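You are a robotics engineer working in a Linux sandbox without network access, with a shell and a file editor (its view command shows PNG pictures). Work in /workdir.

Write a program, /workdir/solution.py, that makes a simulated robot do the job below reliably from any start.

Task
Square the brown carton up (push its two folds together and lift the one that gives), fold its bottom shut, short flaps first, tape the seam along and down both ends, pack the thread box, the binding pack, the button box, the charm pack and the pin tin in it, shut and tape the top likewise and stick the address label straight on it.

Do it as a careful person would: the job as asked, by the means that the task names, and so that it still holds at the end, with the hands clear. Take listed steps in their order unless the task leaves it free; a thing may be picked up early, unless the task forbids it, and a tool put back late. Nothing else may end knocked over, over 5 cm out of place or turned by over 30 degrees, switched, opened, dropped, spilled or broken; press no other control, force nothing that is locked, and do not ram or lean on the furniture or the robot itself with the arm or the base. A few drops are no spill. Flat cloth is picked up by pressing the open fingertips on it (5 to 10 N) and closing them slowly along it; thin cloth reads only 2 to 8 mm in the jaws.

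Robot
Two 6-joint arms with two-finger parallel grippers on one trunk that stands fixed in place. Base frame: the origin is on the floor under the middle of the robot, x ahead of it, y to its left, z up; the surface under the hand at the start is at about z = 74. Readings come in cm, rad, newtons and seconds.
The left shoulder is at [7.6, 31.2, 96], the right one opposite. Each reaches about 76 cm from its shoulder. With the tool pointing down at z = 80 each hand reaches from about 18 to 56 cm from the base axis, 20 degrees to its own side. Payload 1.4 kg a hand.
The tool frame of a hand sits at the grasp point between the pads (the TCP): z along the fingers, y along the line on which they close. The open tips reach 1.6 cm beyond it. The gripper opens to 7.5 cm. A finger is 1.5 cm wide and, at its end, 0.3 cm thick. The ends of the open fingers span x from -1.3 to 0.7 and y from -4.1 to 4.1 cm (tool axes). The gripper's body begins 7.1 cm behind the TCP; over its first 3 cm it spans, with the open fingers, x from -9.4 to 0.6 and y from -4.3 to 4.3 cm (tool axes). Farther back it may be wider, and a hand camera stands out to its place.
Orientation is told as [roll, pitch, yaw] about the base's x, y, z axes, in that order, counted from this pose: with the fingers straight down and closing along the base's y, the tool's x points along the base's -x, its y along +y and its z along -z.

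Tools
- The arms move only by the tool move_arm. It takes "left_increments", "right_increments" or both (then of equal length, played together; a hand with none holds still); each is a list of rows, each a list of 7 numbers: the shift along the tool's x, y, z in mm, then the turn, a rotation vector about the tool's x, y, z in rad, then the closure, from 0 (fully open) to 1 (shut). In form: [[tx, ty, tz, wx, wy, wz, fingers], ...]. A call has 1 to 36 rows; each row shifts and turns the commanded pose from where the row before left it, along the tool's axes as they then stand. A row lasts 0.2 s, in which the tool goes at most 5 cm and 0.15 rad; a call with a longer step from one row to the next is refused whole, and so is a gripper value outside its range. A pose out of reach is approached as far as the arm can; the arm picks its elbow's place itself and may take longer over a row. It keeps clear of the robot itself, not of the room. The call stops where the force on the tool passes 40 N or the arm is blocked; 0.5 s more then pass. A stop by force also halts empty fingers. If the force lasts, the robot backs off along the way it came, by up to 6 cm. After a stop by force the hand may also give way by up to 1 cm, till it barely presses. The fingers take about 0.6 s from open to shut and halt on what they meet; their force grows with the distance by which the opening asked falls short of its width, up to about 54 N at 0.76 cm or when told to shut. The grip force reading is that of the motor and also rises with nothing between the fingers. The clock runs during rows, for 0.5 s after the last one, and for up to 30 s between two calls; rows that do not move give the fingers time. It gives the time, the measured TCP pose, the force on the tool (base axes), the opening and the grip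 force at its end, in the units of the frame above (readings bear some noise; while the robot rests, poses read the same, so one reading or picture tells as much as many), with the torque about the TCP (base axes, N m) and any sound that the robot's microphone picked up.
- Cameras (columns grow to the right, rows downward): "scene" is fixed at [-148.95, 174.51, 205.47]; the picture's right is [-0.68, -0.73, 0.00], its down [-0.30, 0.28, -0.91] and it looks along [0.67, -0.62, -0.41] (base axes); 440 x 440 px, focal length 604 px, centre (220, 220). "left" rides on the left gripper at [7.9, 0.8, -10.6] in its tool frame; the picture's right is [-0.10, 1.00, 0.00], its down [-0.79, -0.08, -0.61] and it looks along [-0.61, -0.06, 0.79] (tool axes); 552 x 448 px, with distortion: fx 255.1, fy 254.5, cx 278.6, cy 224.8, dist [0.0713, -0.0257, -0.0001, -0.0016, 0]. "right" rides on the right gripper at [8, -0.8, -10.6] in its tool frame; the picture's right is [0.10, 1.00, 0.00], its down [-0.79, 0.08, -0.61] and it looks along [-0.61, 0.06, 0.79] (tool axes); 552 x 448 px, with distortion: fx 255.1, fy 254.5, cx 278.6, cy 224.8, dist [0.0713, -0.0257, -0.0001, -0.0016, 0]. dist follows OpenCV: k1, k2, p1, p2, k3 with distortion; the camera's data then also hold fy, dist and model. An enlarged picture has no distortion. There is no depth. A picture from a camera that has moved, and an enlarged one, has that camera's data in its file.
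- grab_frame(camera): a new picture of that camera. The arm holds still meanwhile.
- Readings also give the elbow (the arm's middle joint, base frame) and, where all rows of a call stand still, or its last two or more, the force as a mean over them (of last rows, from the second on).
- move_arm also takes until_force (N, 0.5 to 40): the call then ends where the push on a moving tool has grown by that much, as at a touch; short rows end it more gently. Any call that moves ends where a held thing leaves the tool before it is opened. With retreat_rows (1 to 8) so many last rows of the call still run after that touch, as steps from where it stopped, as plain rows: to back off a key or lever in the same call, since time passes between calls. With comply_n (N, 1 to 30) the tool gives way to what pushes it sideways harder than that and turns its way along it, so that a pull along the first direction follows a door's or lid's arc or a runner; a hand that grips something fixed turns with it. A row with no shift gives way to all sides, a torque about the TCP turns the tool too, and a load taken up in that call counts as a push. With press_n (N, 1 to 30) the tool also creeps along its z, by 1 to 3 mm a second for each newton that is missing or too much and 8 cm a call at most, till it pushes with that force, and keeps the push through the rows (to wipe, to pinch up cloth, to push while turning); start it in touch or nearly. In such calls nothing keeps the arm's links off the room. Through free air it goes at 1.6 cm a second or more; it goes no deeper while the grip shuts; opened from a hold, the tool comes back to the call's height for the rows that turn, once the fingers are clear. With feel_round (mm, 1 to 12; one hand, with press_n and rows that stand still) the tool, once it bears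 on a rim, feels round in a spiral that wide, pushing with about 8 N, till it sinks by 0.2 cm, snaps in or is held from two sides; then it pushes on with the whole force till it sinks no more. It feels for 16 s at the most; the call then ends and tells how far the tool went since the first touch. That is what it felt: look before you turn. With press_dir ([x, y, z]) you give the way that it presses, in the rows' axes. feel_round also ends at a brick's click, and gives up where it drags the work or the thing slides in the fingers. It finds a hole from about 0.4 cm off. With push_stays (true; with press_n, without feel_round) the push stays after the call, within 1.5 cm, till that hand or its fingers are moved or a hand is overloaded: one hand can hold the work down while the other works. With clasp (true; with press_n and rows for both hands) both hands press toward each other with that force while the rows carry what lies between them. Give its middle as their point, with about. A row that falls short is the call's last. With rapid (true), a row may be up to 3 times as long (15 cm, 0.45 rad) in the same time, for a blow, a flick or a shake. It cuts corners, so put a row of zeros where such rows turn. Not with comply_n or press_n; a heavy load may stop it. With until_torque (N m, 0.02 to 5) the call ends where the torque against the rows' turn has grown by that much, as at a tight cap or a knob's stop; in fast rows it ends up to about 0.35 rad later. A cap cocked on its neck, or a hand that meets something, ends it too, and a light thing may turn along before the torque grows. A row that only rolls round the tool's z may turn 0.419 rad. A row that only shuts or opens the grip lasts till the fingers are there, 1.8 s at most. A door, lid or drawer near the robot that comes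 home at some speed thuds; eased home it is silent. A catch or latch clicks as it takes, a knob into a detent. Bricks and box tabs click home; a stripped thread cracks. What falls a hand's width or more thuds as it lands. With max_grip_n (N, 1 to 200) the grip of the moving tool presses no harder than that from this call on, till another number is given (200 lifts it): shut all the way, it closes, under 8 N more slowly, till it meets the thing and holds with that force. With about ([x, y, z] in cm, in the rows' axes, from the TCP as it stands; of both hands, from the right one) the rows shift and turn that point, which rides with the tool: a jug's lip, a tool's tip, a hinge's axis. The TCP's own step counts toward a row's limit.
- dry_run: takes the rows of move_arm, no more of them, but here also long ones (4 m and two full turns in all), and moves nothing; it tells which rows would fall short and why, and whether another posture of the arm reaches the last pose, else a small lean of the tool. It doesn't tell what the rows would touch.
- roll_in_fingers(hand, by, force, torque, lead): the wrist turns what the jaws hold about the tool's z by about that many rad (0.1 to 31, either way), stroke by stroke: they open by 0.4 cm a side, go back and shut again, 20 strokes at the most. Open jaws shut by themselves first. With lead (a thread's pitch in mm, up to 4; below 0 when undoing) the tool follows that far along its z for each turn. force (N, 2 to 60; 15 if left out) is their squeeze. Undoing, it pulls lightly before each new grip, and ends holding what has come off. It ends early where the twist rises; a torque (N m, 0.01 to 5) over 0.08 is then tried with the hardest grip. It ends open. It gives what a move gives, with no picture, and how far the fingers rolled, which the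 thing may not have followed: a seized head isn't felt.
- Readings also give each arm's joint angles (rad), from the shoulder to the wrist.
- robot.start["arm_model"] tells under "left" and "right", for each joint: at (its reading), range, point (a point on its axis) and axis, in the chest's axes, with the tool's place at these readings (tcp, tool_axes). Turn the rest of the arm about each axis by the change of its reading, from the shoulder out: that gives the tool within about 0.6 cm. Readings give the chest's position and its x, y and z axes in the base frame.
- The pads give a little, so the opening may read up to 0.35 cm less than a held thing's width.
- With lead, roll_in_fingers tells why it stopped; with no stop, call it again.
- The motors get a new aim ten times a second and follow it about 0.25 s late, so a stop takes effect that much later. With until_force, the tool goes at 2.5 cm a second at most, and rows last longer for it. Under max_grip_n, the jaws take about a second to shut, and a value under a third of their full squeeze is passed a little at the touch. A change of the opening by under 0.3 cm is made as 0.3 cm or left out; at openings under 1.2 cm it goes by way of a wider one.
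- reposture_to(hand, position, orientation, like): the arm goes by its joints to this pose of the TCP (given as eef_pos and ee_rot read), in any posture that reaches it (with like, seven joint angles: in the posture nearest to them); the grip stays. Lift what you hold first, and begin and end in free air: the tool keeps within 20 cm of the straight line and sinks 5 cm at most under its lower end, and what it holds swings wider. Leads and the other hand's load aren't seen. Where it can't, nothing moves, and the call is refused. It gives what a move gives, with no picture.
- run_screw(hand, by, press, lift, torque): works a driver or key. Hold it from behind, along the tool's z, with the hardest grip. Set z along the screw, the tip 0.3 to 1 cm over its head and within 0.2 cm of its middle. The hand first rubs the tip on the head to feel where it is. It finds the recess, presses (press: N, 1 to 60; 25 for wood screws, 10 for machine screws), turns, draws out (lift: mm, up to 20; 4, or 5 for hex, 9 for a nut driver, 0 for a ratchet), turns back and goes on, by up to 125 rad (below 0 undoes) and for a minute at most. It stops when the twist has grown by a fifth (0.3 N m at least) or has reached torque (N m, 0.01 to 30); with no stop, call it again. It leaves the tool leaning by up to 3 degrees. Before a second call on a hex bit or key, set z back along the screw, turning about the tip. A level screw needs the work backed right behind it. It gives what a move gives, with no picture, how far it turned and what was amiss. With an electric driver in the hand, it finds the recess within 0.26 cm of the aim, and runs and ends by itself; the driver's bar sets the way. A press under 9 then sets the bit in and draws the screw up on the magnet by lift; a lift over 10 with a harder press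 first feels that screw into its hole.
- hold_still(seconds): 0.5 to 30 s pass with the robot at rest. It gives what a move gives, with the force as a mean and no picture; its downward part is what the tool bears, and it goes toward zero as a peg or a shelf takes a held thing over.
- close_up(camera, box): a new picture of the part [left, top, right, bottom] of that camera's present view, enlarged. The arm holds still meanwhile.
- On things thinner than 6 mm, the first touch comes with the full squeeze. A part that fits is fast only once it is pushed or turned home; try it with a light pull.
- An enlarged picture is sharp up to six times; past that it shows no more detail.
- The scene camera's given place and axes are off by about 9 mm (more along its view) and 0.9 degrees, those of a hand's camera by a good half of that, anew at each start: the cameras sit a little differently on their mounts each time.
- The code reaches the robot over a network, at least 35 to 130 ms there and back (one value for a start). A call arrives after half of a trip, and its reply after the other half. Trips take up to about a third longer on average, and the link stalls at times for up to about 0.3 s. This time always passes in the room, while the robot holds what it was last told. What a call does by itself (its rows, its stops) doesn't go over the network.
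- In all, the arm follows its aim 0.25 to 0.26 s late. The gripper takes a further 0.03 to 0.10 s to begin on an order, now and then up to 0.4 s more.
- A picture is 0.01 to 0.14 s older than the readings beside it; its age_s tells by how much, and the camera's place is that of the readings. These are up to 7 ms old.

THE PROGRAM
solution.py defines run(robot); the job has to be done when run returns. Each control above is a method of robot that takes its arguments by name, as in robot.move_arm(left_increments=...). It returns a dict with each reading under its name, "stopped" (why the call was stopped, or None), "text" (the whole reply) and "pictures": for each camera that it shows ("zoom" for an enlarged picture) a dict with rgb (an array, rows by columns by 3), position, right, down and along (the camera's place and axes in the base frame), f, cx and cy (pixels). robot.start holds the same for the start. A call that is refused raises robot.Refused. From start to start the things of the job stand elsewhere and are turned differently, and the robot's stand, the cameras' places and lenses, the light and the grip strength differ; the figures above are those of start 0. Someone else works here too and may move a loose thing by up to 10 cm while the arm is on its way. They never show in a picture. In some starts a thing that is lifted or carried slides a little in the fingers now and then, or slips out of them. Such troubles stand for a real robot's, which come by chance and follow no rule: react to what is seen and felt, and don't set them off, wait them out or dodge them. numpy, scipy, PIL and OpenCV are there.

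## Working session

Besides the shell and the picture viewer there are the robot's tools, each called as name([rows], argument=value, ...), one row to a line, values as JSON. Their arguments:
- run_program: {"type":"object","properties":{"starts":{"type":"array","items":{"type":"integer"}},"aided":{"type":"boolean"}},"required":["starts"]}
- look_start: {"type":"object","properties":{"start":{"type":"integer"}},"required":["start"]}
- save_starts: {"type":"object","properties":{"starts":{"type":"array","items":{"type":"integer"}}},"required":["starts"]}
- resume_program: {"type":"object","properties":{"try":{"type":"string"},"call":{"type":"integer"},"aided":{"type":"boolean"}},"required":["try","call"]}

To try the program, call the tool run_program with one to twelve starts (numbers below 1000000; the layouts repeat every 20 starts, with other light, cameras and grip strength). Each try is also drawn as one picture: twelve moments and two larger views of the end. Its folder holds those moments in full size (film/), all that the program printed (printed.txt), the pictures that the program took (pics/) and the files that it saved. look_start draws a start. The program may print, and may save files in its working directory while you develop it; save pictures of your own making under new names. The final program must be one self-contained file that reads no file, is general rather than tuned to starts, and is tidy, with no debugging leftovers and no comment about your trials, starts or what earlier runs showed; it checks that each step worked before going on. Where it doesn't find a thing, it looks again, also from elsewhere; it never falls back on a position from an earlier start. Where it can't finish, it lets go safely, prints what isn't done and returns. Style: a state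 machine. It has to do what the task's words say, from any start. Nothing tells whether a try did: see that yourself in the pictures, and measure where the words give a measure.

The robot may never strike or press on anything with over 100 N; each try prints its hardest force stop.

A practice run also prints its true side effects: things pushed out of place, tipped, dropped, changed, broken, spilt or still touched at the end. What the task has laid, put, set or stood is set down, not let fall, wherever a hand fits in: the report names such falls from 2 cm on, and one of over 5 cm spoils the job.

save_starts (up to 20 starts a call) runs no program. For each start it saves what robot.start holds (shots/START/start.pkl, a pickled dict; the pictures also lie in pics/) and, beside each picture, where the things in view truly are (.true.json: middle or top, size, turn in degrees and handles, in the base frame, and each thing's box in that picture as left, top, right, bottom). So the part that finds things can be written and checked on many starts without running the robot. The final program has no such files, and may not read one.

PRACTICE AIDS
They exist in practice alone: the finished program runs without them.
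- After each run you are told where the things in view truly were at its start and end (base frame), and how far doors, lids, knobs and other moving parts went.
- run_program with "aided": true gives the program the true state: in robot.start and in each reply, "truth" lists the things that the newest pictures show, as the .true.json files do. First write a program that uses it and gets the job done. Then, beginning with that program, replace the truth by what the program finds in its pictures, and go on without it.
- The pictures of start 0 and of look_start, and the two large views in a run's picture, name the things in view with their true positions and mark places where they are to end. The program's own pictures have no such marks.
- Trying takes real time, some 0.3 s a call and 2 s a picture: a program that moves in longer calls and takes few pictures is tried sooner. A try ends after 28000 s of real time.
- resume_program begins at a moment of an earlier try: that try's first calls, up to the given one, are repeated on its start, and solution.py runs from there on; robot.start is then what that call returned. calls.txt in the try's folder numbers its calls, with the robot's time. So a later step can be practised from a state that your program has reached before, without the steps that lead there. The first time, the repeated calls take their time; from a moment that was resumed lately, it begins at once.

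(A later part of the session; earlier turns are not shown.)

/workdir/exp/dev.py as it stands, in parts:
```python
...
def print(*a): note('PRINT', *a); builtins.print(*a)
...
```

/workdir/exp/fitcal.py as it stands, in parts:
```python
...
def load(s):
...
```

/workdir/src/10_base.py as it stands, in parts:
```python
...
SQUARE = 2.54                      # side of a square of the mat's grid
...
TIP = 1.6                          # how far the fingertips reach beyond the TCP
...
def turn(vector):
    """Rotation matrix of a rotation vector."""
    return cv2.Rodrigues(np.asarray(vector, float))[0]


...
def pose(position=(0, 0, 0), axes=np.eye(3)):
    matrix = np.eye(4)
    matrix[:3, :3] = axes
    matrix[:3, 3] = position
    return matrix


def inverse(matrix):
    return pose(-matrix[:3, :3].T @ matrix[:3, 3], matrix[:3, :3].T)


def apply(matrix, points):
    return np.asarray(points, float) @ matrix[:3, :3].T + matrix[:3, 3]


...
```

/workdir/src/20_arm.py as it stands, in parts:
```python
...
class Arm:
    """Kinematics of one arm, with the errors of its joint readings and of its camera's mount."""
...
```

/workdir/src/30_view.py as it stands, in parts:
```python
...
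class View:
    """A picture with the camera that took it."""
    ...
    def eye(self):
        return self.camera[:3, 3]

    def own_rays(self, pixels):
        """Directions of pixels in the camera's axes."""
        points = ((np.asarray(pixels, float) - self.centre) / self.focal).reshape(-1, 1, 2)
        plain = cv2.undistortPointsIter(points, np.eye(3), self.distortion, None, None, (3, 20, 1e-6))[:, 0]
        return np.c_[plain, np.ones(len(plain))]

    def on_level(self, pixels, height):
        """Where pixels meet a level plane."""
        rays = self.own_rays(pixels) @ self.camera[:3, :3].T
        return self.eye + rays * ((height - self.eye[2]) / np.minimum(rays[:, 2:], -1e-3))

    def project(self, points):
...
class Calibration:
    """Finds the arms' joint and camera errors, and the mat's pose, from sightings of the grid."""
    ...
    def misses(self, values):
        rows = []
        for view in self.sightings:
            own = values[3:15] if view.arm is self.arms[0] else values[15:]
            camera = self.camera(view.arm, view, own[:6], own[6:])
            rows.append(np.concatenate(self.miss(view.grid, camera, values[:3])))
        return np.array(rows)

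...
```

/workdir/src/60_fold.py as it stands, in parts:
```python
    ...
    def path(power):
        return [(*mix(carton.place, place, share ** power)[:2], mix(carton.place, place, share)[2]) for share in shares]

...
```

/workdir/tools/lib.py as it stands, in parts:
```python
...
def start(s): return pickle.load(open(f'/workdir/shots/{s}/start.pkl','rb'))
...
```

```bash
cd /workdir; grep -v ' roll ' runs/060_start16/log.txt | cut -c1-230
```

```text
0 STATE 0 0 survey 1
21 cal (7 6) (-0 -1.63 -7.17)
21 carton lying (39.5 -16.5 90) sh 88 fl (0 -0 0 0) un (0 -0 0 0) res 0.05 off (0 0 -0)
21 red tape gun (44.9 -47 76.9) 0.00 tilt 0
21 address label (59.9 -31 81.5) 0.00 tilt 0
21 thread box (56 25 76.1) -90.00 tilt 0
21 binding pack (47 25 75.6) -90.00 tilt 0
21 button box (38 26 75.9) -90.00 tilt 0
21 charm pack (53 14.3 75.8) -90.00 tilt 0
21 pin tin (41 14.5 75.7) -90.00 tilt 0
21 STATE 0 5 park_gun 1
23 red tape gun (44.9 -47 76.9) 0.00 tilt 0 off (0 0 0) 0.00
27 gun 2.18
29    held gunup red tape gun off (0.25 -0.12 -0.11) tilt 0 yaw 0.00 2.18
31    held gundown red tape gun off (0.46 0.19 -0.19) tilt 1 yaw -0.03 2.18
35 STATE 0 5 inspect 1
40 carton lying (39.5 -16.5 90) sh 88 fl (0 -0 0 0) un (0 0 0 0) res 0.05 off (-0 -0 -0)
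40 STATE 0 5 square 1
52 STATE 0 5 inspect 2
58 carton lying (39.66 -7.9 90.59) sh -1 fl (-0 -0 0 0) un (-0 0 0 0) res 0.08 off (0.16 0.6 0.6)
58 STATE 1 5 stand 1
64 flap 0.27
68 STATE 1 5 inspect 1
73 carton stands (43.9 -9.22 144.6) sh 6 fl (0 -0 0 -0) un (-0 0 0 0) res 0.10 off (-0.1 -0.42 -0.41)
73 STATE 1 5 fold_short 1
89 STATE 1 5 inspect 2
95 carton stands (42.78 -9.33 146.1) sh 1 fl (91 94 -1 -1) un (-0 0 0 0) res 0.10 off (-1.12 -0.11 1.5)
95 STATE 1 5 fold_long 1
130 STATE 1 5 inspect 3
136 carton stands (42.96 -9.59 146.4) sh 2 fl (91 94 51 52) un (-0 0 0 0) res 0.08 off (0.18 -0.26 0.27)
136 STATE 1 5 tape 1
138 red tape gun (37.9 -54.7 76.9) 40.00 tilt 0 off (-0.1 0.3 0) 0.00
142 gun 2.18
144    held gunup red tape gun off (0.15 0.2 -0.08) tilt 0 yaw 0.03 2.18
146 shut (0.57 -0.29 -0.05)
181    ! heard: snap
181 cut 52
187    held gundown red tape gun off (0.19 0.33 -0.09) tilt 0 yaw -0.17 2.18
191 STATE 2 5 inspect 1
197 carton stands (43.6 -9.9 148.7) sh 2 fl (91 94 90 90) un (-0 0 0 0) res 0.09 off (0.64 -0.3 2.36)
197 STATE 2 5 turn_over 1
206 STATE 2 5 inspect 2
212 carton lying (38.02 -8.58 85.75) sh -2 fl (-0 -0 0 1) un (90 92 90 90) res 0.08 off (-1.78 -0.08 -4.25)
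212 STATE 2 5 stand 1
219 flap 0.27
223 STATE 2 5 inspect 3
228 carton stands (42.32 -7.09 149.7) sh -2 fl (-0 -0 1 -1) un (90 90 90 90) res 0.07 off (-0.48 0.11 -0.35)
228 STATE 2 5 pack 1
231 thread box (56 25 76.1) -90.00 tilt 0 off (0 0 0) 0.00
234 thread box 4.90
236    held lifted thread box off (0.05 -0.49 0.04) tilt 1 yaw -3.16 4.90
238    held entry thread box off (-0.61 -0.2 -0.01) tilt 23 yaw -3.60 4.90
240 down (0.21 -0.08 -0.28) 4.90
246    inside thread(2 3.9 -3.1 2.4 3) moved (-0.01 -0 0)
246 STATE 2 4 pack 1
250 binding pack (49.7 23.6 75.6) -86.00 tilt 0 off (2.7 -1.4 0) 4.00
252 binding pack (49.7 23.6 75.6) -86.00 tilt 0 off (0 0 0) 0.00
255 binding pack 4.45
257    held lifted binding pack off (-0.03 -0.34 0.04) tilt 1 yaw -4.05 4.45
259    held entry binding pack off (-0.59 -0.31 -0.2) tilt 23 yaw -4.82 4.45
261 down (0.17 0.01 -0.21) 4.45
267    inside thread(2.1 3.8 -3.1 2 3) binding(2.5 -3.6 -3.7 -6 3) moved (-0.25 0.15 0)
267 STATE 2 3 pack 1
271 button box (38 26 75.9) -90.00 tilt 0 off (0 0 0) 0.00
274 button box 4.08
276    held lifted button box off (-0.02 -0.56 0.03) tilt 0 yaw 0.90 4.08
278    held entry button box off (-0.8 -0.59 -0.16) tilt 5 yaw 1.16 4.08
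280 down (0.06 0.01 -0.22) 4.08
283    inside thread(2 3.9 -3.1 2.2 3) binding(2.5 -3.6 -3.7 -5.8 3) button(-6.9 -3.5 -3.3 0.2 0) moved (-0.24 -0.06 0)
283 STATE 2 2 pack 1
287 charm pack (53 14.3 75.8) -90.00 tilt 0 off (0 0 0) 0.00
290 charm pack 5.58
292    held lifted charm pack off (-0.09 -0.48 0.1) tilt 1 yaw -2.04 5.58
294    held entry charm pack off (-0.53 -0.38 0.08) tilt 23 yaw -2.37 5.54
296 down (0.14 0.21 -0.34) 5.54
299    inside thread(2 3.9 -3.1 2.2 3) binding(2.5 -3.6 -3.7 -5.8 3) button(-6.9 -3.5 -3.3 -0.8 0) charm(-1.1 -3 -1.1 -0.8 8) moved (-0.24 -0.06 0)
299 STATE 2 1 pack 1
304 pin tin (41 14.5 75.7) -90.00 tilt 0 off (0 0 0) 0.00
307 pin tin 5.27
309    held lifted pin tin off (-0.06 -0.59 -0.02) tilt 1 yaw -1.16 5.27
311    held entry pin tin off (-0.58 -0.49 -0.29) tilt 4 yaw -0.71 5.27
313 down (-0.57 0.74 -1.26) 5.27
316    inside thread(2 3.9 -3.1 2.2 3) binding(2.5 -3.6 -3.7 -5.8 4) button(-6.9 -3.5 -3.3 -0.8 0) charm(-0.7 -3.1 -1.6 -0.8 4) pin(-7.5 3.8 -3.4 -1.8 0) moved (-0.24 -0.06 0)
316 STATE 3 0 inspect 1
321 carton stands (42.09 -7.15 149.8) sh -2 fl (-0 -0 1 -1) un (90 90 90 90) res 0.07 off (-0.23 -0.06 0.17)
321 STATE 3 0 move_carton 1
321 shift left 3 (44.21 1.14 90.37) (0.49 -0.3 -0.82)
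329 STATE 3 0 inspect 2
334 carton stands (43.94 -9.24 145.3) sh -2 fl (-0 -0 1 0) un (90 90 90 90) res 0.08 off (-0.06 -0.44 0.32)
334 STATE 3 0 fold_short 1
350 STATE 3 0 inspect 3
356 carton stands (42.98 -9.4 146) sh -2 fl (83 86 0 0) un (90 90 90 90) res 0.07 off (-0.96 -0.16 0.66)
356 STATE 3 0 fold_long 1
398 STATE 3 0 inspect 4
404 carton stands (42.74 -9.56 146.2) sh -0 fl (88 88 51 51) un (90 90 90 90) res 0.10 off (-0.24 -0.16 0.2)
404 STATE 3 0 tape 1
406 red tape gun (37.9 -54.7 76.9) 40.00 tilt 0 off (-0.1 0.3 0) 0.00
410 gun 2.18
412    held gunup red tape gun off (0.15 0.22 -0.17) tilt 0 yaw -0.79 2.18
414 shut (0.63 -0.13 0.01)
418    ! heard: rip, snap, rip
446    ! heard: snap, rip
448    ! heard: snap
448 cut 52
454    held gundown red tape gun off (0.18 0.24 -0.15) tilt 0 yaw -0.27 2.18
458 STATE 4 0 inspect 1
464 carton stands (42.73 -9.5 146) sh -0 fl (90 90 90 90) un (90 90 90 90) res 0.10 off (-0 0.07 -0.22)
464 STATE 4 0 align 1
475 STATE 4 0 inspect 2
481 carton stands (41.89 -4.22 167.1) sh -0 fl (90 90 90 90) un (90 90 90 90) res 0.10 off (-0.11 0.28 -2.91)
481 STATE 4 0 stick_label 1
484 address label (59.9 -31 81.5) 0.00 tilt 0 off (0 0 0) 0.00
490 label 0 0.00
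516    label (0.16 -0.77 -0.05) -0.09 (84.4 84.5)
516 STATE 5 0 inspect 1
522 carton stands (41.9 -4.15 166.8) sh -0 fl (90 90 90 90) un (90 90 90 90) res 0.08 off (0.01 0.06 -0.25)
522 STATE 5 0 return_gun 1
524 red tape gun (37.8 -54.6 76.9) 40.00 tilt 0 off (-0.2 0.4 0) 0.00
528 gun 2.18
530    held gunup red tape gun off (0.11 0.19 -0.43) tilt 0 yaw -0.09 2.18
532    held gundown red tape gun off (-0.01 -0.33 -0.43) tilt 1 yaw -0.61 2.18
```

View /workdir/runs/060_start16/film.png

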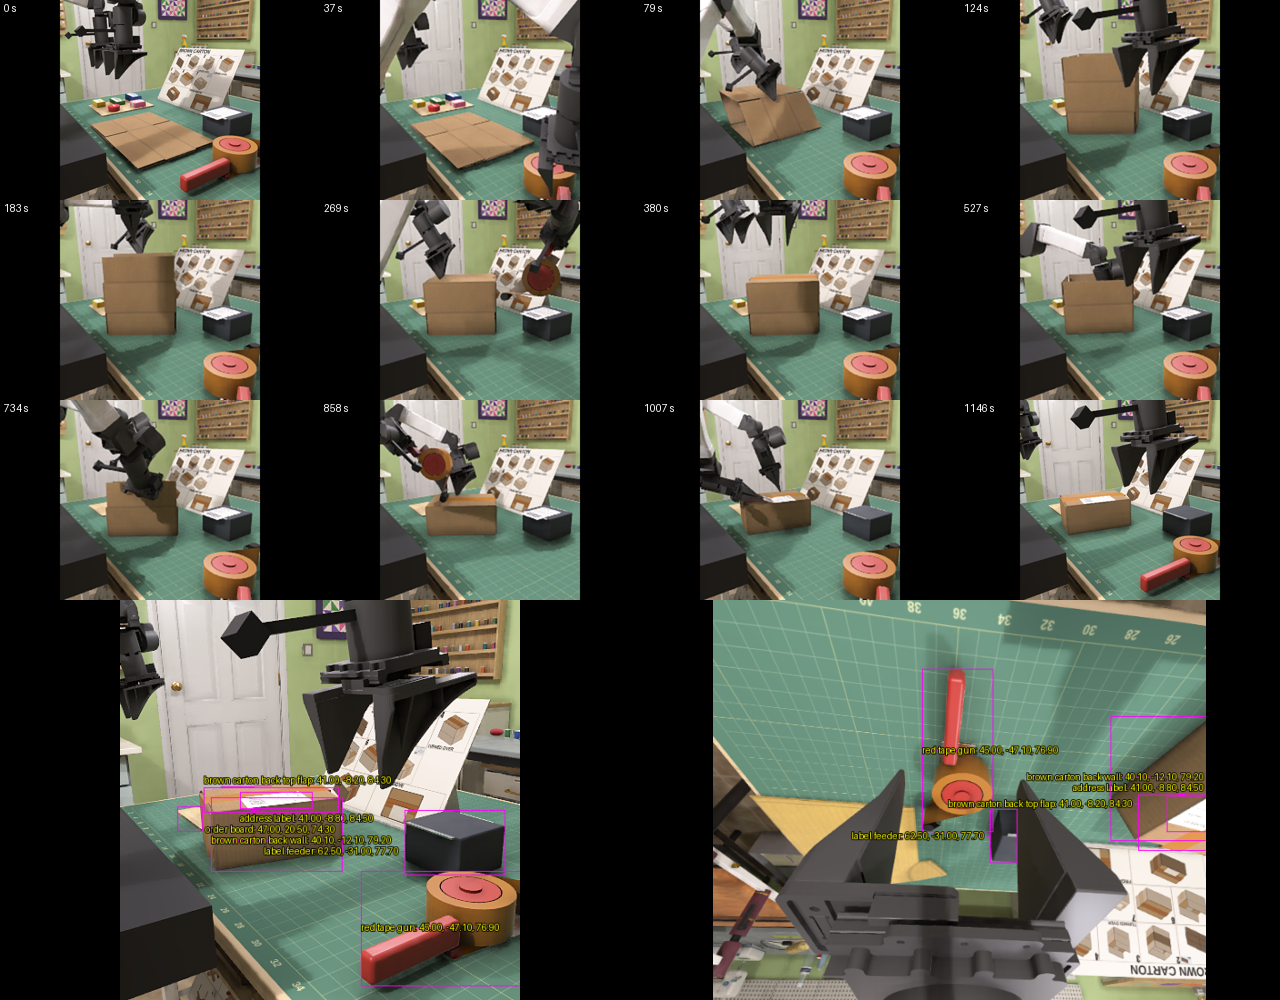

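```bash
cd /workdir && for s in 9 2; do echo == $s; grep -v ' roll ' runs/060_start$s/log.txt | tail -n +10 | cut -c1-200; done; echo == 5;  grep -E 'carton |down |inside|shift|cut|snap|label' runs/060_start5/log.txt | cut -c1-200
```

```text
== 9
21 pin tin (41.9 16.8 75.7) -90.00 tilt 0
21 STATE 0 5 park_gun 1
23 red tape gun (42.2 -48 76.9) 0.00 tilt 0 off (0 0 0) 0.00
27 gun 2.18
29    held gunup red tape gun off (0.31 0.62 -0.08) tilt 0 yaw 0.78 2.18
31    held gundown red tape gun off (0.85 0.26 0.02) tilt 0 yaw 1.12 2.18
35 STATE 0 5 inspect 1
40 carton lying (40.24 -13.2 120.3) sh 88 fl (0 -0 0 0) un (0 0 0 0) res 0.07 off (-0.01 -0.01 -0.02)
40 STATE 0 5 align 1
54 STATE 0 5 inspect 2
60 carton lying (40.35 -13.21 116.3) sh 88 fl (0 -0 0 0) un (0 0 0 0) res 0.06 off (0.85 3.29 26.27)
60 STATE 0 5 align 2
74 STATE 0 5 inspect 3
80 carton lying (40.19 -13.25 115.9) sh 88 fl (0 -0 0 0) un (0 0 0 0) res 0.05 off (0.69 3.25 25.88)
80 STATE 0 5 align 3
94 STATE 0 5 inspect 4
100 carton lying (40.03 -13.26 115.4) sh 88 fl (0 -0 0 0) un (0 0 0 0) res 0.05 off (0.53 3.24 25.44)
100 STATE 0 5 align 4
114 STATE 0 5 inspect 5
120 carton lying (39.99 -13.26 115.5) sh 88 fl (0 -0 0 0) un (0 0 0 0) res 0.05 off (0.49 3.24 25.46)
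120 STATE 0 5 align 5
120 PRINT Not done: square the carton; shut and tape its bottom; pack it; shut and tape its top; stick the label on; put the gun back
== 2
21 pin tin (41.4 14 75.7) -89.00 tilt 0
21 STATE 0 5 park_gun 1
23 red tape gun (45.2 -47.2 76.9) -1.00 tilt 0 off (0 0 0) 0.00
27 gun 2.18
29    held gunup red tape gun off (0.22 0.77 0.06) tilt 0 yaw 0.08 2.18
31    held gundown red tape gun off (1.2 1.29 0.03) tilt 0 yaw 0.10 2.18
35 STATE 0 5 inspect 1
40 carton lying (39.54 -17.17 72.82) sh 88 fl (0 -0 0 0) un (0 -0 0 0) res 0.06 off (-0 -0 -0.01)
40 STATE 0 5 align 1
50 STATE 0 5 inspect 2
56 carton lying (39.1 -15.98 86.49) sh 88 fl (0 -0 0 0) un (0 -0 0 0) res 0.05 off (-0.4 0.52 -3.51)
56 STATE 0 5 square 1
68 STATE 0 5 inspect 3
74 carton lying (39.8 -6.18 84.13) sh -1 fl (0 0 0 0) un (0 -0 0 0) res 0.06 off (0.21 1.82 -2.36)
74 STATE 1 5 stand 1
80 flap 0.25
84 STATE 1 5 inspect 1
89 carton stands (45.86 -8.71 144) sh 6 fl (0 0 0 -1) un (0 0 1 0) res 0.10 off (1.86 0.09 -0.97)
89 STATE 1 5 move_carton 1
89 shift left 3 (49.79 -1.35 98.2) (0.45 -0.35 -0.82)
97 STATE 1 5 inspect 2
102 carton stands (45.09 -7.85 145.4) sh 6 fl (0 0 0 -0) un (0 0 1 0) res 0.10 off (1.09 0.95 0.38)
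102 STATE 1 5 move_carton 2
102 shift left 3 (48.77 -0.45 98.2) (0.47 -0.33 -0.82)
111 STATE 1 5 inspect 3
116 carton stands (44.91 -7.72 145.5) sh 6 fl (0 0 0 0) un (0 0 1 0) res 0.10 off (0.91 1.08 0.48)
116 STATE 1 5 move_carton 3
116 shift left 3 (48.54 -0.38 98.2) (0.47 -0.32 -0.82)
125 STATE 1 5 inspect 4
130 carton stands (44.74 -7.81 145.4) sh 7 fl (0 0 0 1) un (0 0 1 0) res 0.10 off (0.74 0.99 0.43)
130 STATE 1 5 move_carton 4
130 shift left 3 (48.42 -0.59 98.2) (0.48 -0.32 -0.82)
138 STATE 1 5 inspect 5
143 carton stands (44.82 -7.63 145.5) sh 8 fl (0 0 0 1) un (0 0 1 0) res 0.10 off (0.82 1.17 0.46)
143 STATE 1 5 move_carton 5
143 PRINT Not done: shut and tape its bottom; pack it; shut and tape its top; stick the label on; put the gun back
== 5
21 carton lying (39.08 -13.34 55.57) sh 88 fl (0 -0 0 0) un (0 -0 0 0) res 0.06 off (-0.42 3.16 -34.43)
21 address label (57.5 -28.7 81.5) -4.00 tilt 0
31    held gundown red tape gun off (0.27 -0.12 -0.08) tilt 1 yaw -0.95 2.18
40 carton lying (39.08 -13.33 55.58) sh 88 fl (0 -0 0 0) un (0 -0 0 0) res 0.07 off (0 0.01 0.01)
59 carton lying (39.4 -16.1 89.24) sh 88 fl (0 0 0 0) un (0 0 0 0) res 0.09 off (-0.1 0.4 -0.76)
77 carton lying (39.43 -6.94 90) sh -1 fl (0 0 0 0) un (0 0 0 -0) res 0.07 off (-0.07 1.17 0.76)
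93 carton stands (44.4 -8.78 146.2) sh 6 fl (0 0 0 -1) un (-0 0 0 0) res 0.10 off (0.4 0.02 1.24)
115 carton stands (43.65 -9.39 146.7) sh 0 fl (91 91 -0 -1) un (-0 0 0 0) res 0.10 off (-0.75 -0.61 0.42)
155 carton stands (43.9 -9.07 147.2) sh 2 fl (91 91 51 51) un (-0 0 0 0) res 0.08 off (0.25 0.32 0.48)
201    ! heard: snap
201 cut 52
207    held gundown red tape gun off (0.12 -0.08 -0.08) tilt 1 yaw 0.04 2.18
217 carton stands (44.86 -9.41 150) sh 2 fl (91 91 90 90) un (-0 0 0 0) res 0.09 off (0.96 -0.34 2.84)
233 carton lying (40.67 -8.66 90.21) sh -2 fl (-0 0 0 0) un (90 90 90 90) res 0.08 off (0.87 -0.16 0.21)
249 carton stands (43.19 -7.14 151.1) sh -2 fl (-0 0 1 -0) un (90 90 90 90) res 0.08 off (0.39 0.06 1.08)
261 down (0.05 0.05 -0.29) 4.90
267    inside thread(1.1 3.5 -3.2 4 3) moved (-0 -0 0)
280 down (0.07 0.04 -0.39) 4.38
286    inside thread(1.1 3.5 -3.2 4 3) binding(2.2 -4 -3.7 -5 3) moved (-0.01 -0 0)
300 down (0.13 -0.14 -0.16) 4.06
303    inside thread(1.1 3.5 -3.2 4 3) binding(2.2 -4 -3.7 -5 3) button(-7.3 -4.1 -3.3 2 0) moved (-0.01 0.01 0)
316 down (-0.01 -0.14 -0.5) 5.55
319    inside thread(1.1 3.5 -3.2 4 3) binding(2.2 -4 -3.7 -5 3) button(-7.3 -4.1 -3.3 3 0) charm(-1.9 -3.7 -1.1 -1 9) moved (-0.01 0.01 0)
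333 down (-0.46 0.83 -2.07) 5.26
336    inside thread(1.1 3.5 -3.2 4 3) binding(2.2 -4 -3.7 -5 3) button(-7.3 -4.1 -3.3 2 0) charm(-1.5 -4.6 -1.1 7 8) pin(-8.1 3.6 -3.4 -1 0) moved (-0.01 0.01 0)
341 carton stands (43.19 -7.13 151.1) sh -2 fl (-0 0 1 -0) un (90 90 90 90) res 0.08 off (-0 0.01 -0.01)
341 STATE 3 0 move_carton 1
341 shift left 3 (45.12 1.18 90.37) (0.5 -0.28 -0.82)
355 carton stands (44.42 -8.58 146.1) sh -2 fl (-0 0 1 -0) un (90 90 90 90) res 0.08 off (0.42 0.22 1.12)
377 carton stands (44.02 -8.79 147.6) sh -2 fl (91 86 0 -0) un (90 90 90 90) res 0.09 off (-0.4 -0.21 1.52)
418 carton stands (43.64 -9.04 149.4) sh -2 fl (91 89 51 51) un (90 90 90 90) res 0.08 off (-0.39 -0.26 1.78)
432    ! heard: snap, rip
460    ! heard: snap, rip
462    ! heard: snap
462 cut 52
468    held gundown red tape gun off (0.09 -0.08 -0.01) tilt 0 yaw -0.01 2.18
478 carton stands (43.7 -9.07 149.2) sh -2 fl (91 90 90 90) un (90 90 90 90) res 0.08 off (0.06 -0.03 -0.19)
497 carton stands (42.06 -4.4 168.9) sh -2 fl (91 90 90 90) un (90 90 90 90) res 0.08 off (0.06 0.1 -1.13)
497 STATE 4 0 stick_label 1
500 address label (57.5 -28.7 81.5) -4.00 tilt 0 off (0 0 0) 0.00
506 label 0 0.02
532    label (0.03 -0.17 -0.05) 0.13 (84.4 84.5)
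538 carton stands (42.06 -4.39 168.8) sh -2 fl (91 90 90 90) un (90 90 90 90) res 0.08 off (0 0.01 -0.11)
548    held gundown red tape gun off (0 -0.05 -0.13) tilt 0 yaw -0.04 2.18
```

View /workdir/runs/060_start9/film.png

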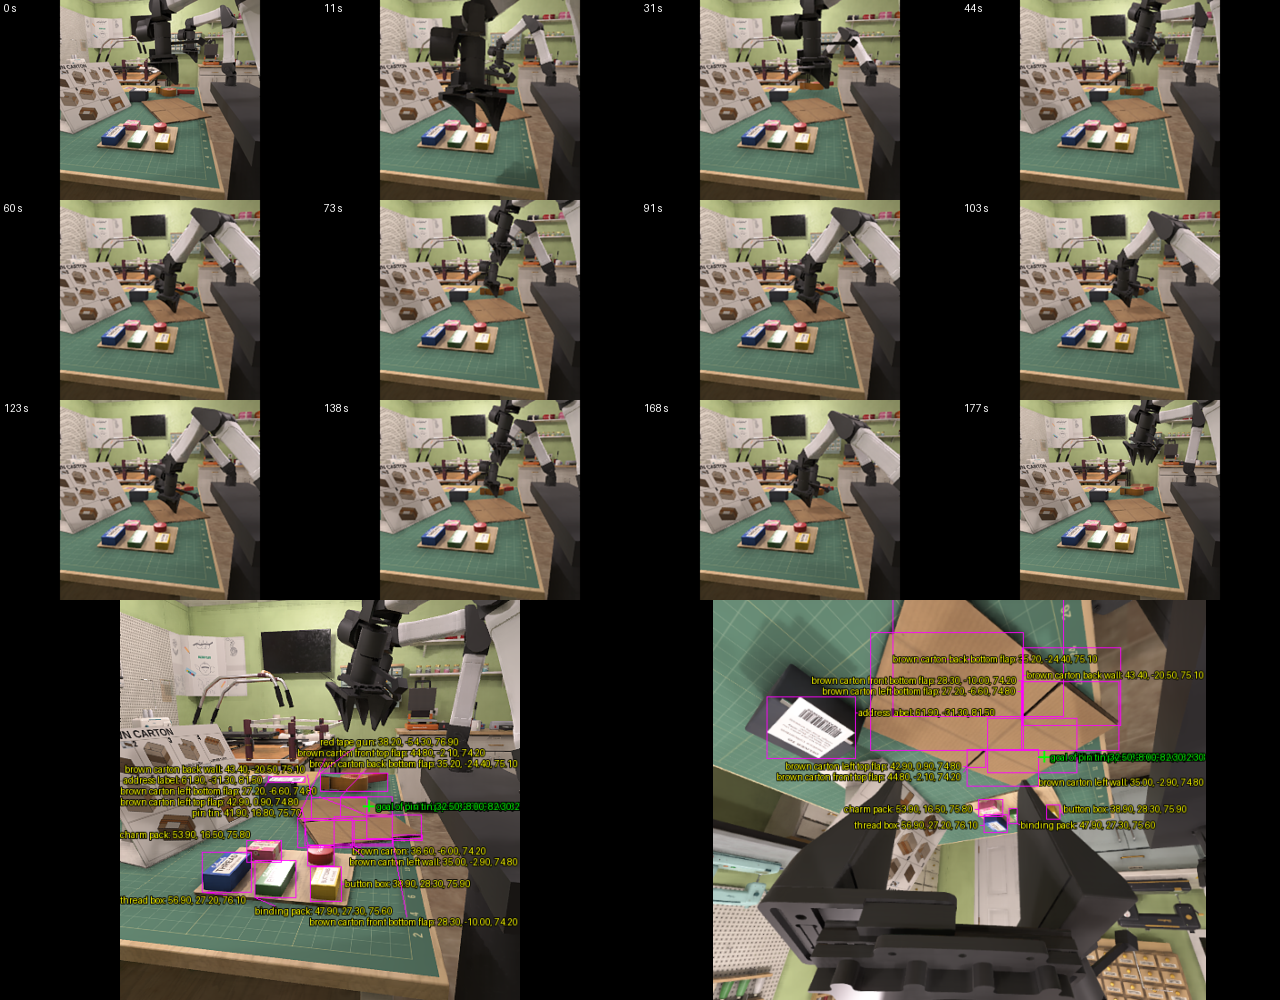

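```bash
cd /workdir && grep -h ' cal ' runs/060_*/log.txt; ls runs/060_start2/k runs/060_start2 | head -40; python3 - <<'E'
exec(open('tools/lib.py').read())
for s in (16,9,5,2):
    st=pickle.load(open(sorted(glob.glob(f'runs/060_start{s}/cp/*.pkl'))[0],'rb'))
    print(s,'mat',st['mat'],np.degrees(st['mat'][0]))
    for a in st['arms']: print('  ',np.degrees(a['offsets']),np.degrees(a['mount'][:3]),a['mount'][3:])
    for f in sorted(glob.glob(f'runs/060_start{s}/k/*.pkl'))[:14]:
        d=pickle.load(open(f,'rb'))
        if d['views']: print('   ',os.path.basename(f),[(v['side'],v['grid'] is not None,v['exact']) for v in d['views']] if len(d['views'])<3 else ''.join('x' if v['exact'] else 'g' if v['grid'] is not None else '-' for v in d['views']))
E
```

```text
21 cal (7 6) (-0 -1.63 -7.17)
21 cal (6 7) (-0.02 -0.53 3.9)
21 cal (7 7) (-0.01 -1.19 0.75)
21 cal (7 6) (-0.02 0.92 1.21)
runs/060_start2:
calls.txt
cp
film
film.png
k
log.txt
pics
printed.txt
solution.py

runs/060_start2/k:
021_carton.pkl
021_good.pkl
021_gun.pkl
021_label.pkl
023_gun.pkl
029_gunup.pkl
031_gundown.pkl
040_carton.pkl
056_carton.pkl
074_carton.pkl
089_carton.pkl
102_carton.pkl
116_carton.pkl
130_carton.pkl
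143_carton.pkl
16 mat [-0.   -1.63 -7.17] -0.20667512255087495
   [-0.11 -0.97 -0.12 -1.81 -0.55 -4.65] [-0.2   0.1   0.16] [ 0.07 -0.23 -0.88]
   [-0.74 -0.44 -0.62 -1.2  -2.97  0.12] [-0.09 -0.29  0.08] [ 0.49 -0.25 -0.34]
    021_carton.pkl xxxxx-xxxxxxxx
    023_gun.pkl [(-1, True, True)]
    029_gunup.pkl [(-1, True, True)]
    031_gundown.pkl [(-1, True, True)]
    040_carton.pkl [(1, False, False), (-1, False, False)]
    058_carton.pkl [(1, False, False), (-1, False, False)]
    073_carton.pkl [(1, False, False), (-1, False, False)]
    095_carton.pkl [(1, False, False), (-1, False, False)]
    136_carton.pkl [(1, False, False), (-1, False, False)]
    138_gun.pkl [(-1, True, True)]
    144_gunup.pkl [(-1, True, True)]
9 mat [-0.02  0.92  1.21] -1.0484296921301206
   [ 0.91 -0.79  0.67  2.51  1.    2.57] [ 0.37 -0.32 -0.05] [ 0.68  0.06 -0.49]
   [-0.53 -0.62  0.01 -0.49  0.27 -0.73] [-0.06  0.6   0.02] [-0.04 -0.07 -0.13]
    021_carton.pkl xxxxxxxxxxxxx-
    023_gun.pkl [(-1, True, True)]
    029_gunup.pkl [(-1, True, True)]
    031_gundown.pkl [(-1, True, True)]
    040_carton.pkl [(1, True, True), (-1, True, True)]
    060_carton.pkl [(1, True, True), (-1, True, True)]
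    080_carton.pkl [(1, True, True), (-1, True, True)]
    100_carton.pkl [(1, True, True), (-1, True, True)]
    120_carton.pkl [(1, True, True), (-1, True, True)]
5 mat [-0.01 -1.19  0.75] -0.36389372310865464
   [ 0.48 -0.87  0.03 -1.14  0.36 -2.87] [0.09 0.03 0.05] [-0.16 -0.01  0.2 ]
   [-0.13 -0.54 -0.36  0.15 -0.87 -2.77] [ 0.05  0.38 -0.03] [-0.12 -0.06 -0.06]
    021_carton.pkl xxxxxxxxxxxxxx
    023_gun.pkl [(-1, True, True)]
    029_gunup.pkl [(-1, True, True)]
    031_gundown.pkl [(-1, True, True)]
    040_carton.pkl [(1, True, True), (-1, True, True)]
    059_carton.pkl [(1, False, False), (-1, False, False)]
    077_carton.pkl [(1, False, False), (-1, False, False)]
    093_carton.pkl [(1, False, False), (-1, False, False)]
    115_carton.pkl [(1, True, True), (-1, False, False)]
    155_carton.pkl [(1, True, True), (-1, False, False)]
    157_gun.pkl [(-1, True, True)]
2 mat [-0.02 -0.53  3.9 ] -0.9895468219265677
   [-0.09 -0.86  0.11 -0.25 -2.54  0.49] [-0.37  0.06  0.  ] [-0.26 -0.06  0.46]
   [-1.18 -0.59 -0.83 -3.21 -0.06 -0.48] [-0.14  0.07  0.04] [-0.91 -0.08  0.7 ]
    021_carton.pkl xxxxxxxx-xxxxx
    023_gun.pkl [(-1, True, True)]
    029_gunup.pkl [(-1, True, True)]
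    031_gundown.pkl [(-1, True, True)]
    040_carton.pkl [(1, True, True), (-1, True, True)]
    056_carton.pkl [(1, False, False), (-1, True, True)]
    074_carton.pkl [(1, False, False), (-1, False, False)]
    089_carton.pkl [(1, False, False), (-1, True, True)]
    102_carton.pkl [(1, False, False), (-1, True, True)]
    116_carton.pkl [(1, False, False), (-1, True, True)]
    130_carton.pkl [(1, False, False), (-1, True, True)]
```

```bash
cd /workdir && python3 - <<'E'
exec(open('tools/lib.py').read())
ims=[]
for s in (16,9,5,2):
    d=pickle.load(open(f'runs/060_start{s}/k/021_carton.pkl','rb'))
    for side in (1,-1):
        vs=[v for v in d['views'] if v['side']==side]
        v=View.__new__(View); v.__dict__.update(vs[4]); im=cv2.imdecode(v.png,1)
        v.camera=v.mounted
        big=cv2.resize(im,None,fx=2,fy=2,interpolation=cv2.INTER_CUBIC)
        for p in [(x,y*sg,1.6) for x in (-0.6,0,) for y in (3.76,4.06) for sg in (1,-1)]:
            uv=(v.project(np.array(p))+.5)*2; cv2.circle(big,tuple(int(c) for c in uv),1,(0,0,255),-1)
        ims.append(big[300:700,150:950])
        print(s,side,v.mounted[:3,3],v.focal,v.centre,v.opening)
cv2.imwrite('v/a.png',np.vstack([np.hstack(ims[i:i+2]) for i in range(0,8,2)])[:1200])
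E
```

```text
16 1 [  8.     0.77 -10.6 ] [255.1 254.5] [278.1 224.3] 7.51
16 -1 [  7.93  -0.91 -10.68] [255.1 254.5] [278.1 224.3] 7.51
9 1 [  7.92   0.75 -10.57] [255.1 254.5] [278.1 224.3] 7.51
9 -1 [  8.    -0.75 -10.71] [255.1 254.5] [278.1 224.3] 7.51
5 1 [  7.98   0.79 -10.61] [255.1 254.5] [278.1 224.3] 7.5
5 -1 [  7.91  -0.83 -10.69] [255.1 254.5] [278.1 224.3] 7.5
2 1 [  7.96   0.8  -10.58] [255.1 254.5] [278.1 224.3] 7.5
2 -1 [  7.96  -0.86 -10.71] [255.1 254.5] [278.1 224.3] 7.5
```

View /workdir/v/a.png

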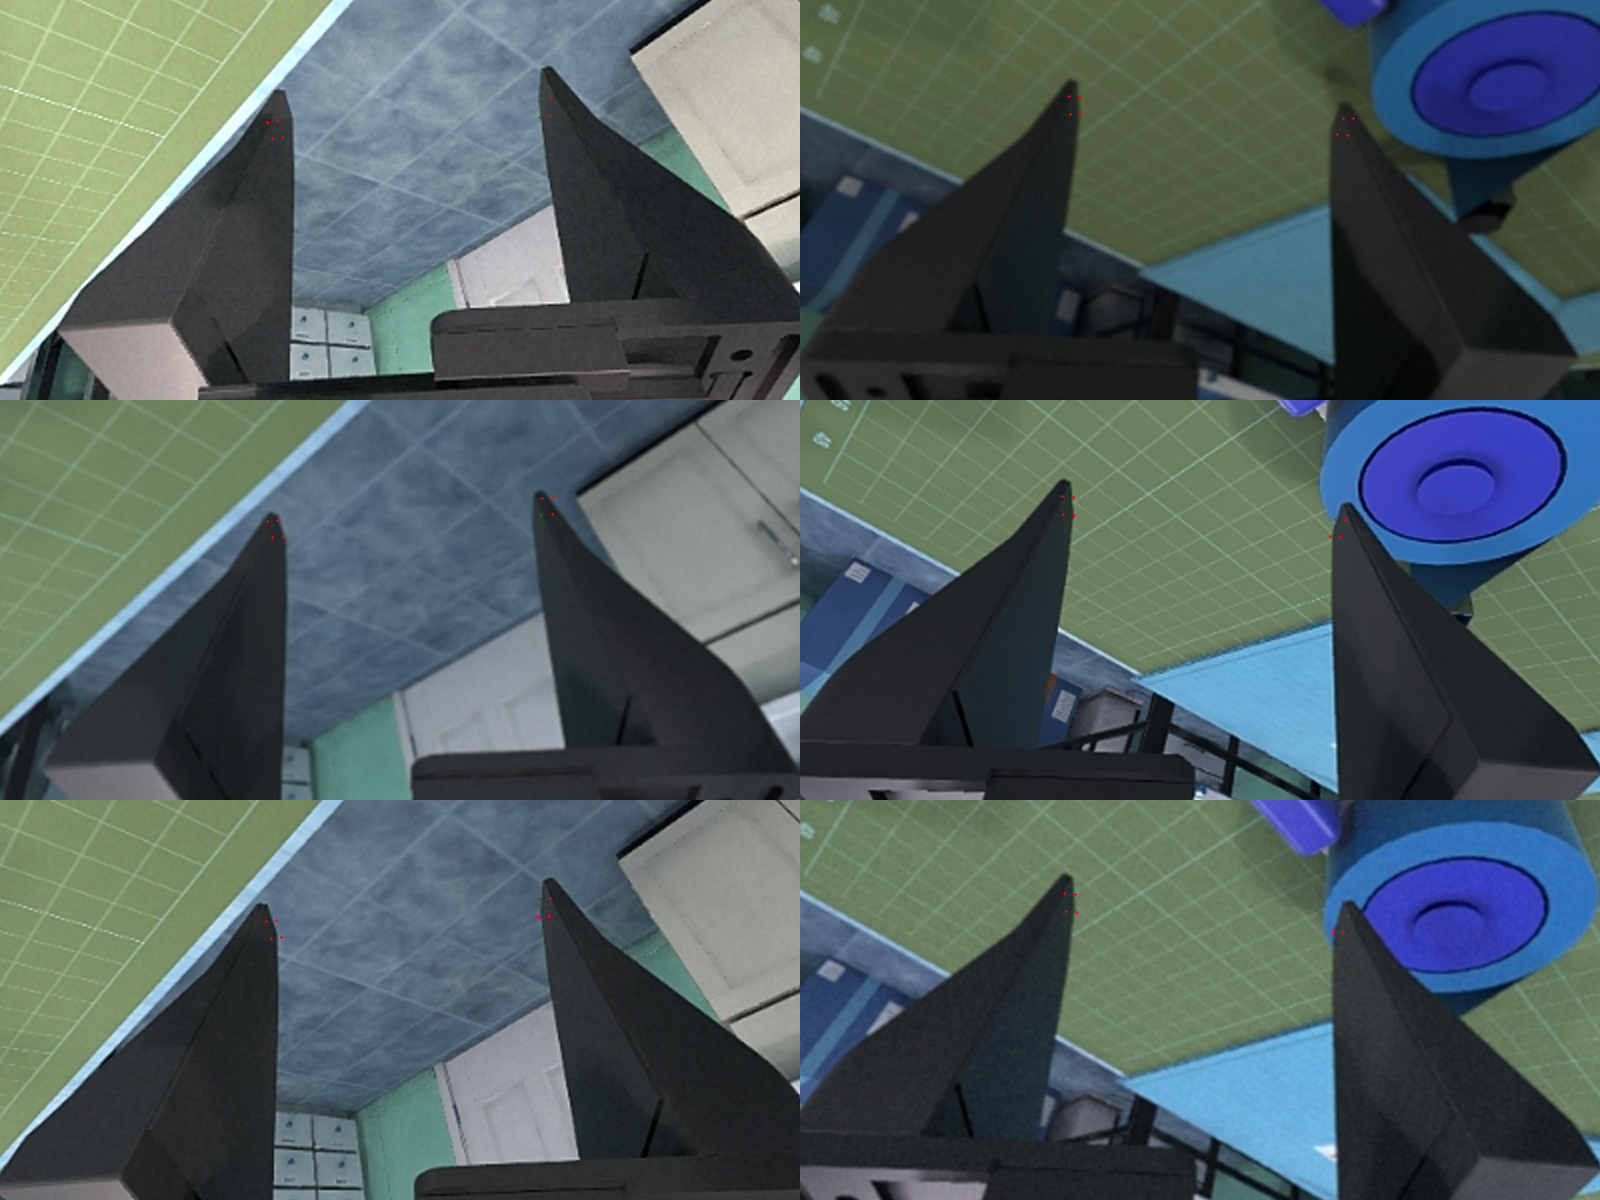

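```bash
cd /workdir && cat >> tools/lib.py <<'E'
def kept(f,arms=None):
    d=pickle.load(open(f,'rb')); out=[]
    for e in d['views']:
        v=View.__new__(View); v.__dict__.update(e); v.rgb=cv2.imdecode(v.png,1)
        if arms: v.arm=arms[0 if v.side>0 else 1]
        out.append(v)
    d['views']=out; return d
def arms_of(run):
    st=pickle.load(open(min(glob.glob(run+'/cp/*.pkl'),key=lambda f:int(os.path.basename(f)[:-4])),'rb')); A=[]
    for d in st['arms']: a=Arm.__new__(Arm); a.__dict__.update(d); A.append(a)
    return A,st['mat']
E
cat > /tmp/t1.py <<'E'
exec(open('/workdir/tools/lib.py').read())
def find_tips(views):
    view=views[0]; light=np.median([v.rgb[...,1] for v in views],axis=0).astype(np.float32) if len(views)<3 else np.sort([v.rgb[...,1] for v in views],axis=0)[-3:].mean(0).astype(np.float32)
    out=[]
    for sign in (1,-1):
        g=view.project(apply(view.told@inverse(view.mounted),(0.55,sign*(view.opening/2+.15),TIP)))
        patch=cv2.resize(cv2.getRectSubPix(light,(50,70),(float(g[0]),float(g[1]+10))),None,fx=4,fy=4,interpolation=cv2.INTER_CUBIC)
        dark=np.percentile(patch,5); bright=np.median(patch[:100])
        lab,n=ndimage.label(patch<(dark+bright)/2); big=1+np.argmax(np.bincount(lab[-1],minlength=n+1)[1:])
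        r,c=np.nonzero(lab==big); top=np.sort(r)[12]; near=r<top+12
        out.append(g+(0,10)+(np.array([c[near].mean(),top])+.5)/4-(25,35))
    return np.array(out)
if __name__=='__main__':
  R=[]
  for s in range(20):
    if not os.path.exists(f'/workdir/shots/{s}/start.pkl'): continue
    st=start(s)
    for n in('left','right'):
        a=Arm(n,st); v=View(st['pictures'][n]); v.mounted=inverse(a.read)@v.told; v.opening=a.opening
        t=find_tips([v]); v.camera=v.mounted
        P=v.on_level(t,TIP) if 0 else None
        rays=v.own_rays(t)@v.mounted[:3,:3].T; P=v.eye+rays*((TIP-v.eye[2])/rays[:,2:])
        R.append([a.side,*P[0,:2],*P[1,:2]]); print(s,n,t.ravel(),P[:,:2].ravel(),P[0,1]-P[1,1])
  R=np.array(R); print(np.median(R,0),R.mean(0),R.std(0))
E
python3 /tmp/t1.py | tail -42
```

```text
0 left [339.14 183.79 196.27 195.97] [ 0.89  3.4   0.87 -4.45] 7.849048397893059
0 right [326.42 185.48 201.47 186.74] [ 1.41  2.57  0.66 -4.16] 6.730311640227924
1 left [355.95 196.48 192.14 199.95] [ 0.1   4.31  0.76 -4.79] 9.101118741517874
1 right [345.34 196.07 214.74 185.01] [ 0.85  3.63  0.82 -3.58] 7.215468412829393
2 left [345.27 183.96 203.46 203.48] [ 0.93  3.77  0.45 -4.15] 7.913488564573508
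2 right [357.53 192.59 203.84 177.73] [ 1.19  4.33  1.27 -4.03] 8.359770637621121
3 left [350.47 179.57 211.91 191.82] [ 1.17  4.01  1.15 -3.46] 7.468354341095917
3 right [350.99 201.19 209.49 189.66] [ 0.6   4.15  0.57 -3.78] 7.9261934068607856
4 left [349.51 192.67 209.11 203.6 ] [ 0.33  3.98  0.39 -3.89] 7.868897945045333
4 right [347.92 188.04 200.44 174.81] [ 1.55  3.66  1.57 -4.19] 7.846472659821091
5 left [350.07 189.62 205.44 201.26] [ 0.56  4.03  0.59 -4.03] 8.053462571359738
5 right [349.19 200.26 207.18 186.76] [ 0.63  3.95  0.72 -3.94] 7.898955438737616
6 left [346.31 194.97 202.76 207.1 ] [ 0.28  3.81  0.27 -4.28] 8.098252217489016
6 right [352.09 197.96 202.81 184.75] [ 0.77  4.06  0.81 -4.21] 8.276004017396094
7 left [340.55 178.92 202.79 191.17] [ 1.31  3.49  1.28 -3.94] 7.432567539957407
7 right [348.28 204.46 201.58 191.  ] [ 0.35  3.98  0.39 -4.28] 8.267347979088681
8 left [351.42 191.62 209.62 202.81] [ 0.38  4.12  0.43 -3.79] 7.915217283364263
8 right [369.38 198.07 231.39 188.01] [ 0.84  5.11  0.75 -2.6 ] 7.707320824070328
9 left [346.18 190.35 210.33 206.4 ] [ 0.52  3.81  0.21 -3.82] 7.6318697498339505
9 right [348.28 201.26 206.58 189.58] [ 0.55  4.    0.52 -3.92] 7.9165375639530025
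10 left [336.6  192.28 199.21 203.66] [ 0.47  3.33  0.47 -4.36] 7.68685263983015
10 right [350.59 203.65 220.2  193.15] [ 0.29  3.96  0.26 -3.04] 7.008165014668741
11 left [346.43 188.61 214.51 199.46] [ 0.61  3.74  0.64 -3.57] 7.313922858107407
11 right [347.83 209.53 206.83 197.27] [-0.12  4.04 -0.05 -4.05] 8.087864377703525
12 left [336.86 191.4  201.15 202.8 ] [ 0.51  3.31  0.49 -4.28] 7.590023440547337
12 right [350.67 198.65 212.13 187.54] [ 0.72  4.06  0.68 -3.65] 7.707744238539224
13 left [349.08 177.73 204.39 190.06] [ 1.25  3.91  1.25 -3.87] 7.784485460639155
13 right [367.02 184.16 203.12 169.6 ] [ 1.69  4.7   1.67 -4.01] 8.70940540141644
14 left [340.66 182.93 197.62 195.78] [ 0.96  3.42  0.92 -4.43] 7.845068717772357
14 right [352.84 206.79 201.48 194.73] [ 0.09  4.3   0.06 -4.3 ] 8.595865090015211
15 left [343.89 184.32 204.24 196.28] [ 0.93  3.71  0.92 -3.94] 7.6521278468155645
15 right [344.84 202.26 209.34 191.41] [ 0.45  3.85  0.41 -3.78] 7.629357108289492
16 left [348.83 183.61 192.56 191.73] [ 0.97  3.94  1.28 -4.52] 8.466461687970812
16 right [346.93 201.4  209.87 190.09] [ 0.55  3.84  0.54 -3.82] 7.661365780067217
17 left [350.07 186.65 210.27 198.77] [ 0.72  4.    0.69 -3.71] 7.708447113613986
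17 right [350.53 206.51 198.6  193.85] [ 0.18  4.23  0.17 -4.4 ] 8.63110519137138
18 left [361.27 178.13 199.98 192.02] [ 1.22  4.54  1.22 -4.16] 8.697142521467784
18 right [349.34 194.27 200.49 181.1 ] [ 1.02  3.89  1.03 -4.25] 8.136988070172595
19 left [338.67 184.9  201.33 204.18] [ 0.94  3.37  0.44 -4.31] 7.677124031490495
19 right [352.16 194.58 209.41 182.66] [ 1.03  4.    1.   -3.84] 7.838520111609139
[ 0.    0.72  3.96  0.67 -4.02] [ 0.    0.74  3.91  0.71 -3.99] [1.   0.41 0.42 0.4  0.39]
```

```bash
cd /workdir && cat > /tmp/t2.py <<'E'
exec(open('/tmp/t1.py').read().split("if __name__")[0])
APEX=lambda op: np.array([(0.7,s*(op/2+.22),TIP) for s in (1,-1)])
def solve(cal,S,tips,use_tips,mat0,noise=np.array([0.004,0.004,0.0025,0.08,0.08,0.09]),wt=0.7):
    cal.sightings=S; spread=np.tile(np.r_[cal.JOINT_SPREAD,cal.MOUNT_SPREAD],2)
    def res(v):
        r=[(cal.misses(v)/noise).ravel(),v[3:]/spread]
        if use_tips:
            for own,(view,t) in zip(v[3:].reshape(2,12),tips):
                m=view.mounted; view.camera=pose(m[:3,3]+own[9:],turn(own[6:9])@m[:3,:3]); r.append((view.project(APEX(view.opening))-t).ravel()/wt)
        return np.concatenate(r)
    v0=np.r_[mat0,np.concatenate([np.r_[a.offsets,a.mount] for a in cal.arms])]
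    o=least_squares(res,v0,loss='soft_l1',f_scale=2.5,x_scale=np.r_[.01,.3,.3,spread],ftol=1e-5,max_nfev=25)
    return o.x,res(o.x)
if __name__=='__main__':
  for s in (16,9,5,2):
    run=f'/workdir/runs/060_start{s}'; A,mat=arms_of(run); cal=Calibration(A); cal.mat=mat
    fs=sorted(glob.glob(run+'/k/*.pkl')); V=kept(fs[0],A)['views']; later=[v for f in fs[1:] for v in kept(f,A)['views'] if v.exact]
    tips=[]
    for a in A:
        vs=[v for v in V if v.arm is a]; tips.append((vs[0],find_tips(vs)))
    S=[v for v in V if v.grid is not None]
    print('start',s,len(later),[t[1].ravel() for t in tips])
    for name,SS,ut in (('plain',S,0),('tips',S,1),('all+tips',S+later,1)):
        x,r=solve(cal,SS,tips,ut,mat); cal.sightings=later; M=cal.misses(x); cal.sightings=S; M0=cal.misses(x)
        print('  %-8s'%name,'yaw %.2f'%np.degrees(x[0]),x[1:3]%SQUARE,'mounts',x[12:15],x[24:],'own',np.abs(M0[:,3:]).mean(0),'later',np.abs(M[:,3:]).mean(0),np.degrees(np.abs(M[:,:3]).mean(0)),'tipres',np.abs(r[-8:]).max().round(1))
E
python3 /tmp/t2.py
```

```text
start 16 39 [array([348.68, 183.07, 213.98, 194.44]), array([346.9 , 201.27, 210.06, 189.81])]
  plain    yaw -0.21 [0.91 0.45] mounts [ 0.07 -0.23 -0.88] [ 0.49 -0.25 -0.34] own [0.02 0.04 0.03] later [0.08 0.13 0.12] [0.46 0.13 0.12] tipres 1.4
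  tips     yaw -0.22 [0.92 0.48] mounts [ 0.14 -0.24 -0.88] [ 0.46 -0.09 -0.42] own [0.03 0.05 0.03] later [0.07 0.12 0.12] [0.47 0.15 0.12] tipres 1.2
  all+tips yaw -0.13 [0.84 0.44] mounts [ 0.16 -0.3  -0.87] [ 0.37  0.02 -0.36] own [0.03 0.07 0.06] later [0.03 0.07 0.1 ] [0.35 0.18 0.11] tipres 2.7
start 9 13 [array([344.96, 195.6 , 210.32, 206.26]), array([348.37, 201.13, 206.38, 189.49])]
  plain    yaw -1.05 [0.92 1.21] mounts [ 0.68  0.06 -0.49] [-0.04 -0.07 -0.13] own [0.02 0.04 0.03] later [0.06 0.09 0.11] [0.33 0.15 0.07] tipres 1.3
  tips     yaw -1.05 [0.93 1.24] mounts [ 0.79  0.14 -0.42] [-0.03  0.01 -0.12] own [0.04 0.05 0.03] later [0.05 0.09 0.1 ] [0.36 0.17 0.08] tipres 1.1
  all+tips yaw -1.16 [0.91 1.34] mounts [ 0.8   0.11 -0.44] [-0.04  0.05 -0.04] own [0.04 0.05 0.06] later [0.02 0.04 0.06] [0.26 0.13 0.07] tipres 1.3
start 5 45 [array([349.79, 188.59, 205.07, 201.49]), array([349.2 , 200.03, 207.22, 186.61])]
  plain    yaw -0.36 [1.35 0.75] mounts [-0.16 -0.01  0.2 ] [-0.12 -0.06 -0.06] own [0.03 0.03 0.04] later [0.05 0.1  0.08] [0.4  0.23 0.13] tipres 0.8
  tips     yaw -0.36 [1.34 0.75] mounts [-0.08  0.01  0.22] [-0.07 -0.04 -0.06] own [0.04 0.04 0.04] later [0.06 0.11 0.07] [0.4  0.23 0.13] tipres 1.2
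  all+tips yaw -0.23 [1.3  0.68] mounts [-0.12 -0.04  0.27] [-0.13  0.06 -0.06] own [0.07 0.04 0.07] later [0.03 0.08 0.07] [0.28 0.19 0.11] tipres 2.4
start 2 10 [array([350.71, 191.1 , 203.68, 203.39]), array([360.1 , 192.99, 203.86, 177.61])]
  plain    yaw -0.99 [2.01 1.36] mounts [-0.26 -0.06  0.46] [-0.91 -0.08  0.7 ] own [0.02 0.04 0.03] later [0.03 0.06 0.06] [0.22 0.12 0.13] tipres 2.6
  tips     yaw -0.96 [2.04 1.37] mounts [-0.11 -0.07  0.47] [-0.94 -0.2   0.78] own [0.03 0.05 0.03] later [0.04 0.07 0.07] [0.23 0.11 0.13] tipres 1.4
  all+tips yaw -1.04 [2.01 1.43] mounts [-0.11 -0.08  0.47] [-0.92 -0.18  0.74] own [0.03 0.05 0.04] later [0.02 0.05 0.06] [0.22 0.11 0.11] tipres 1.3
```

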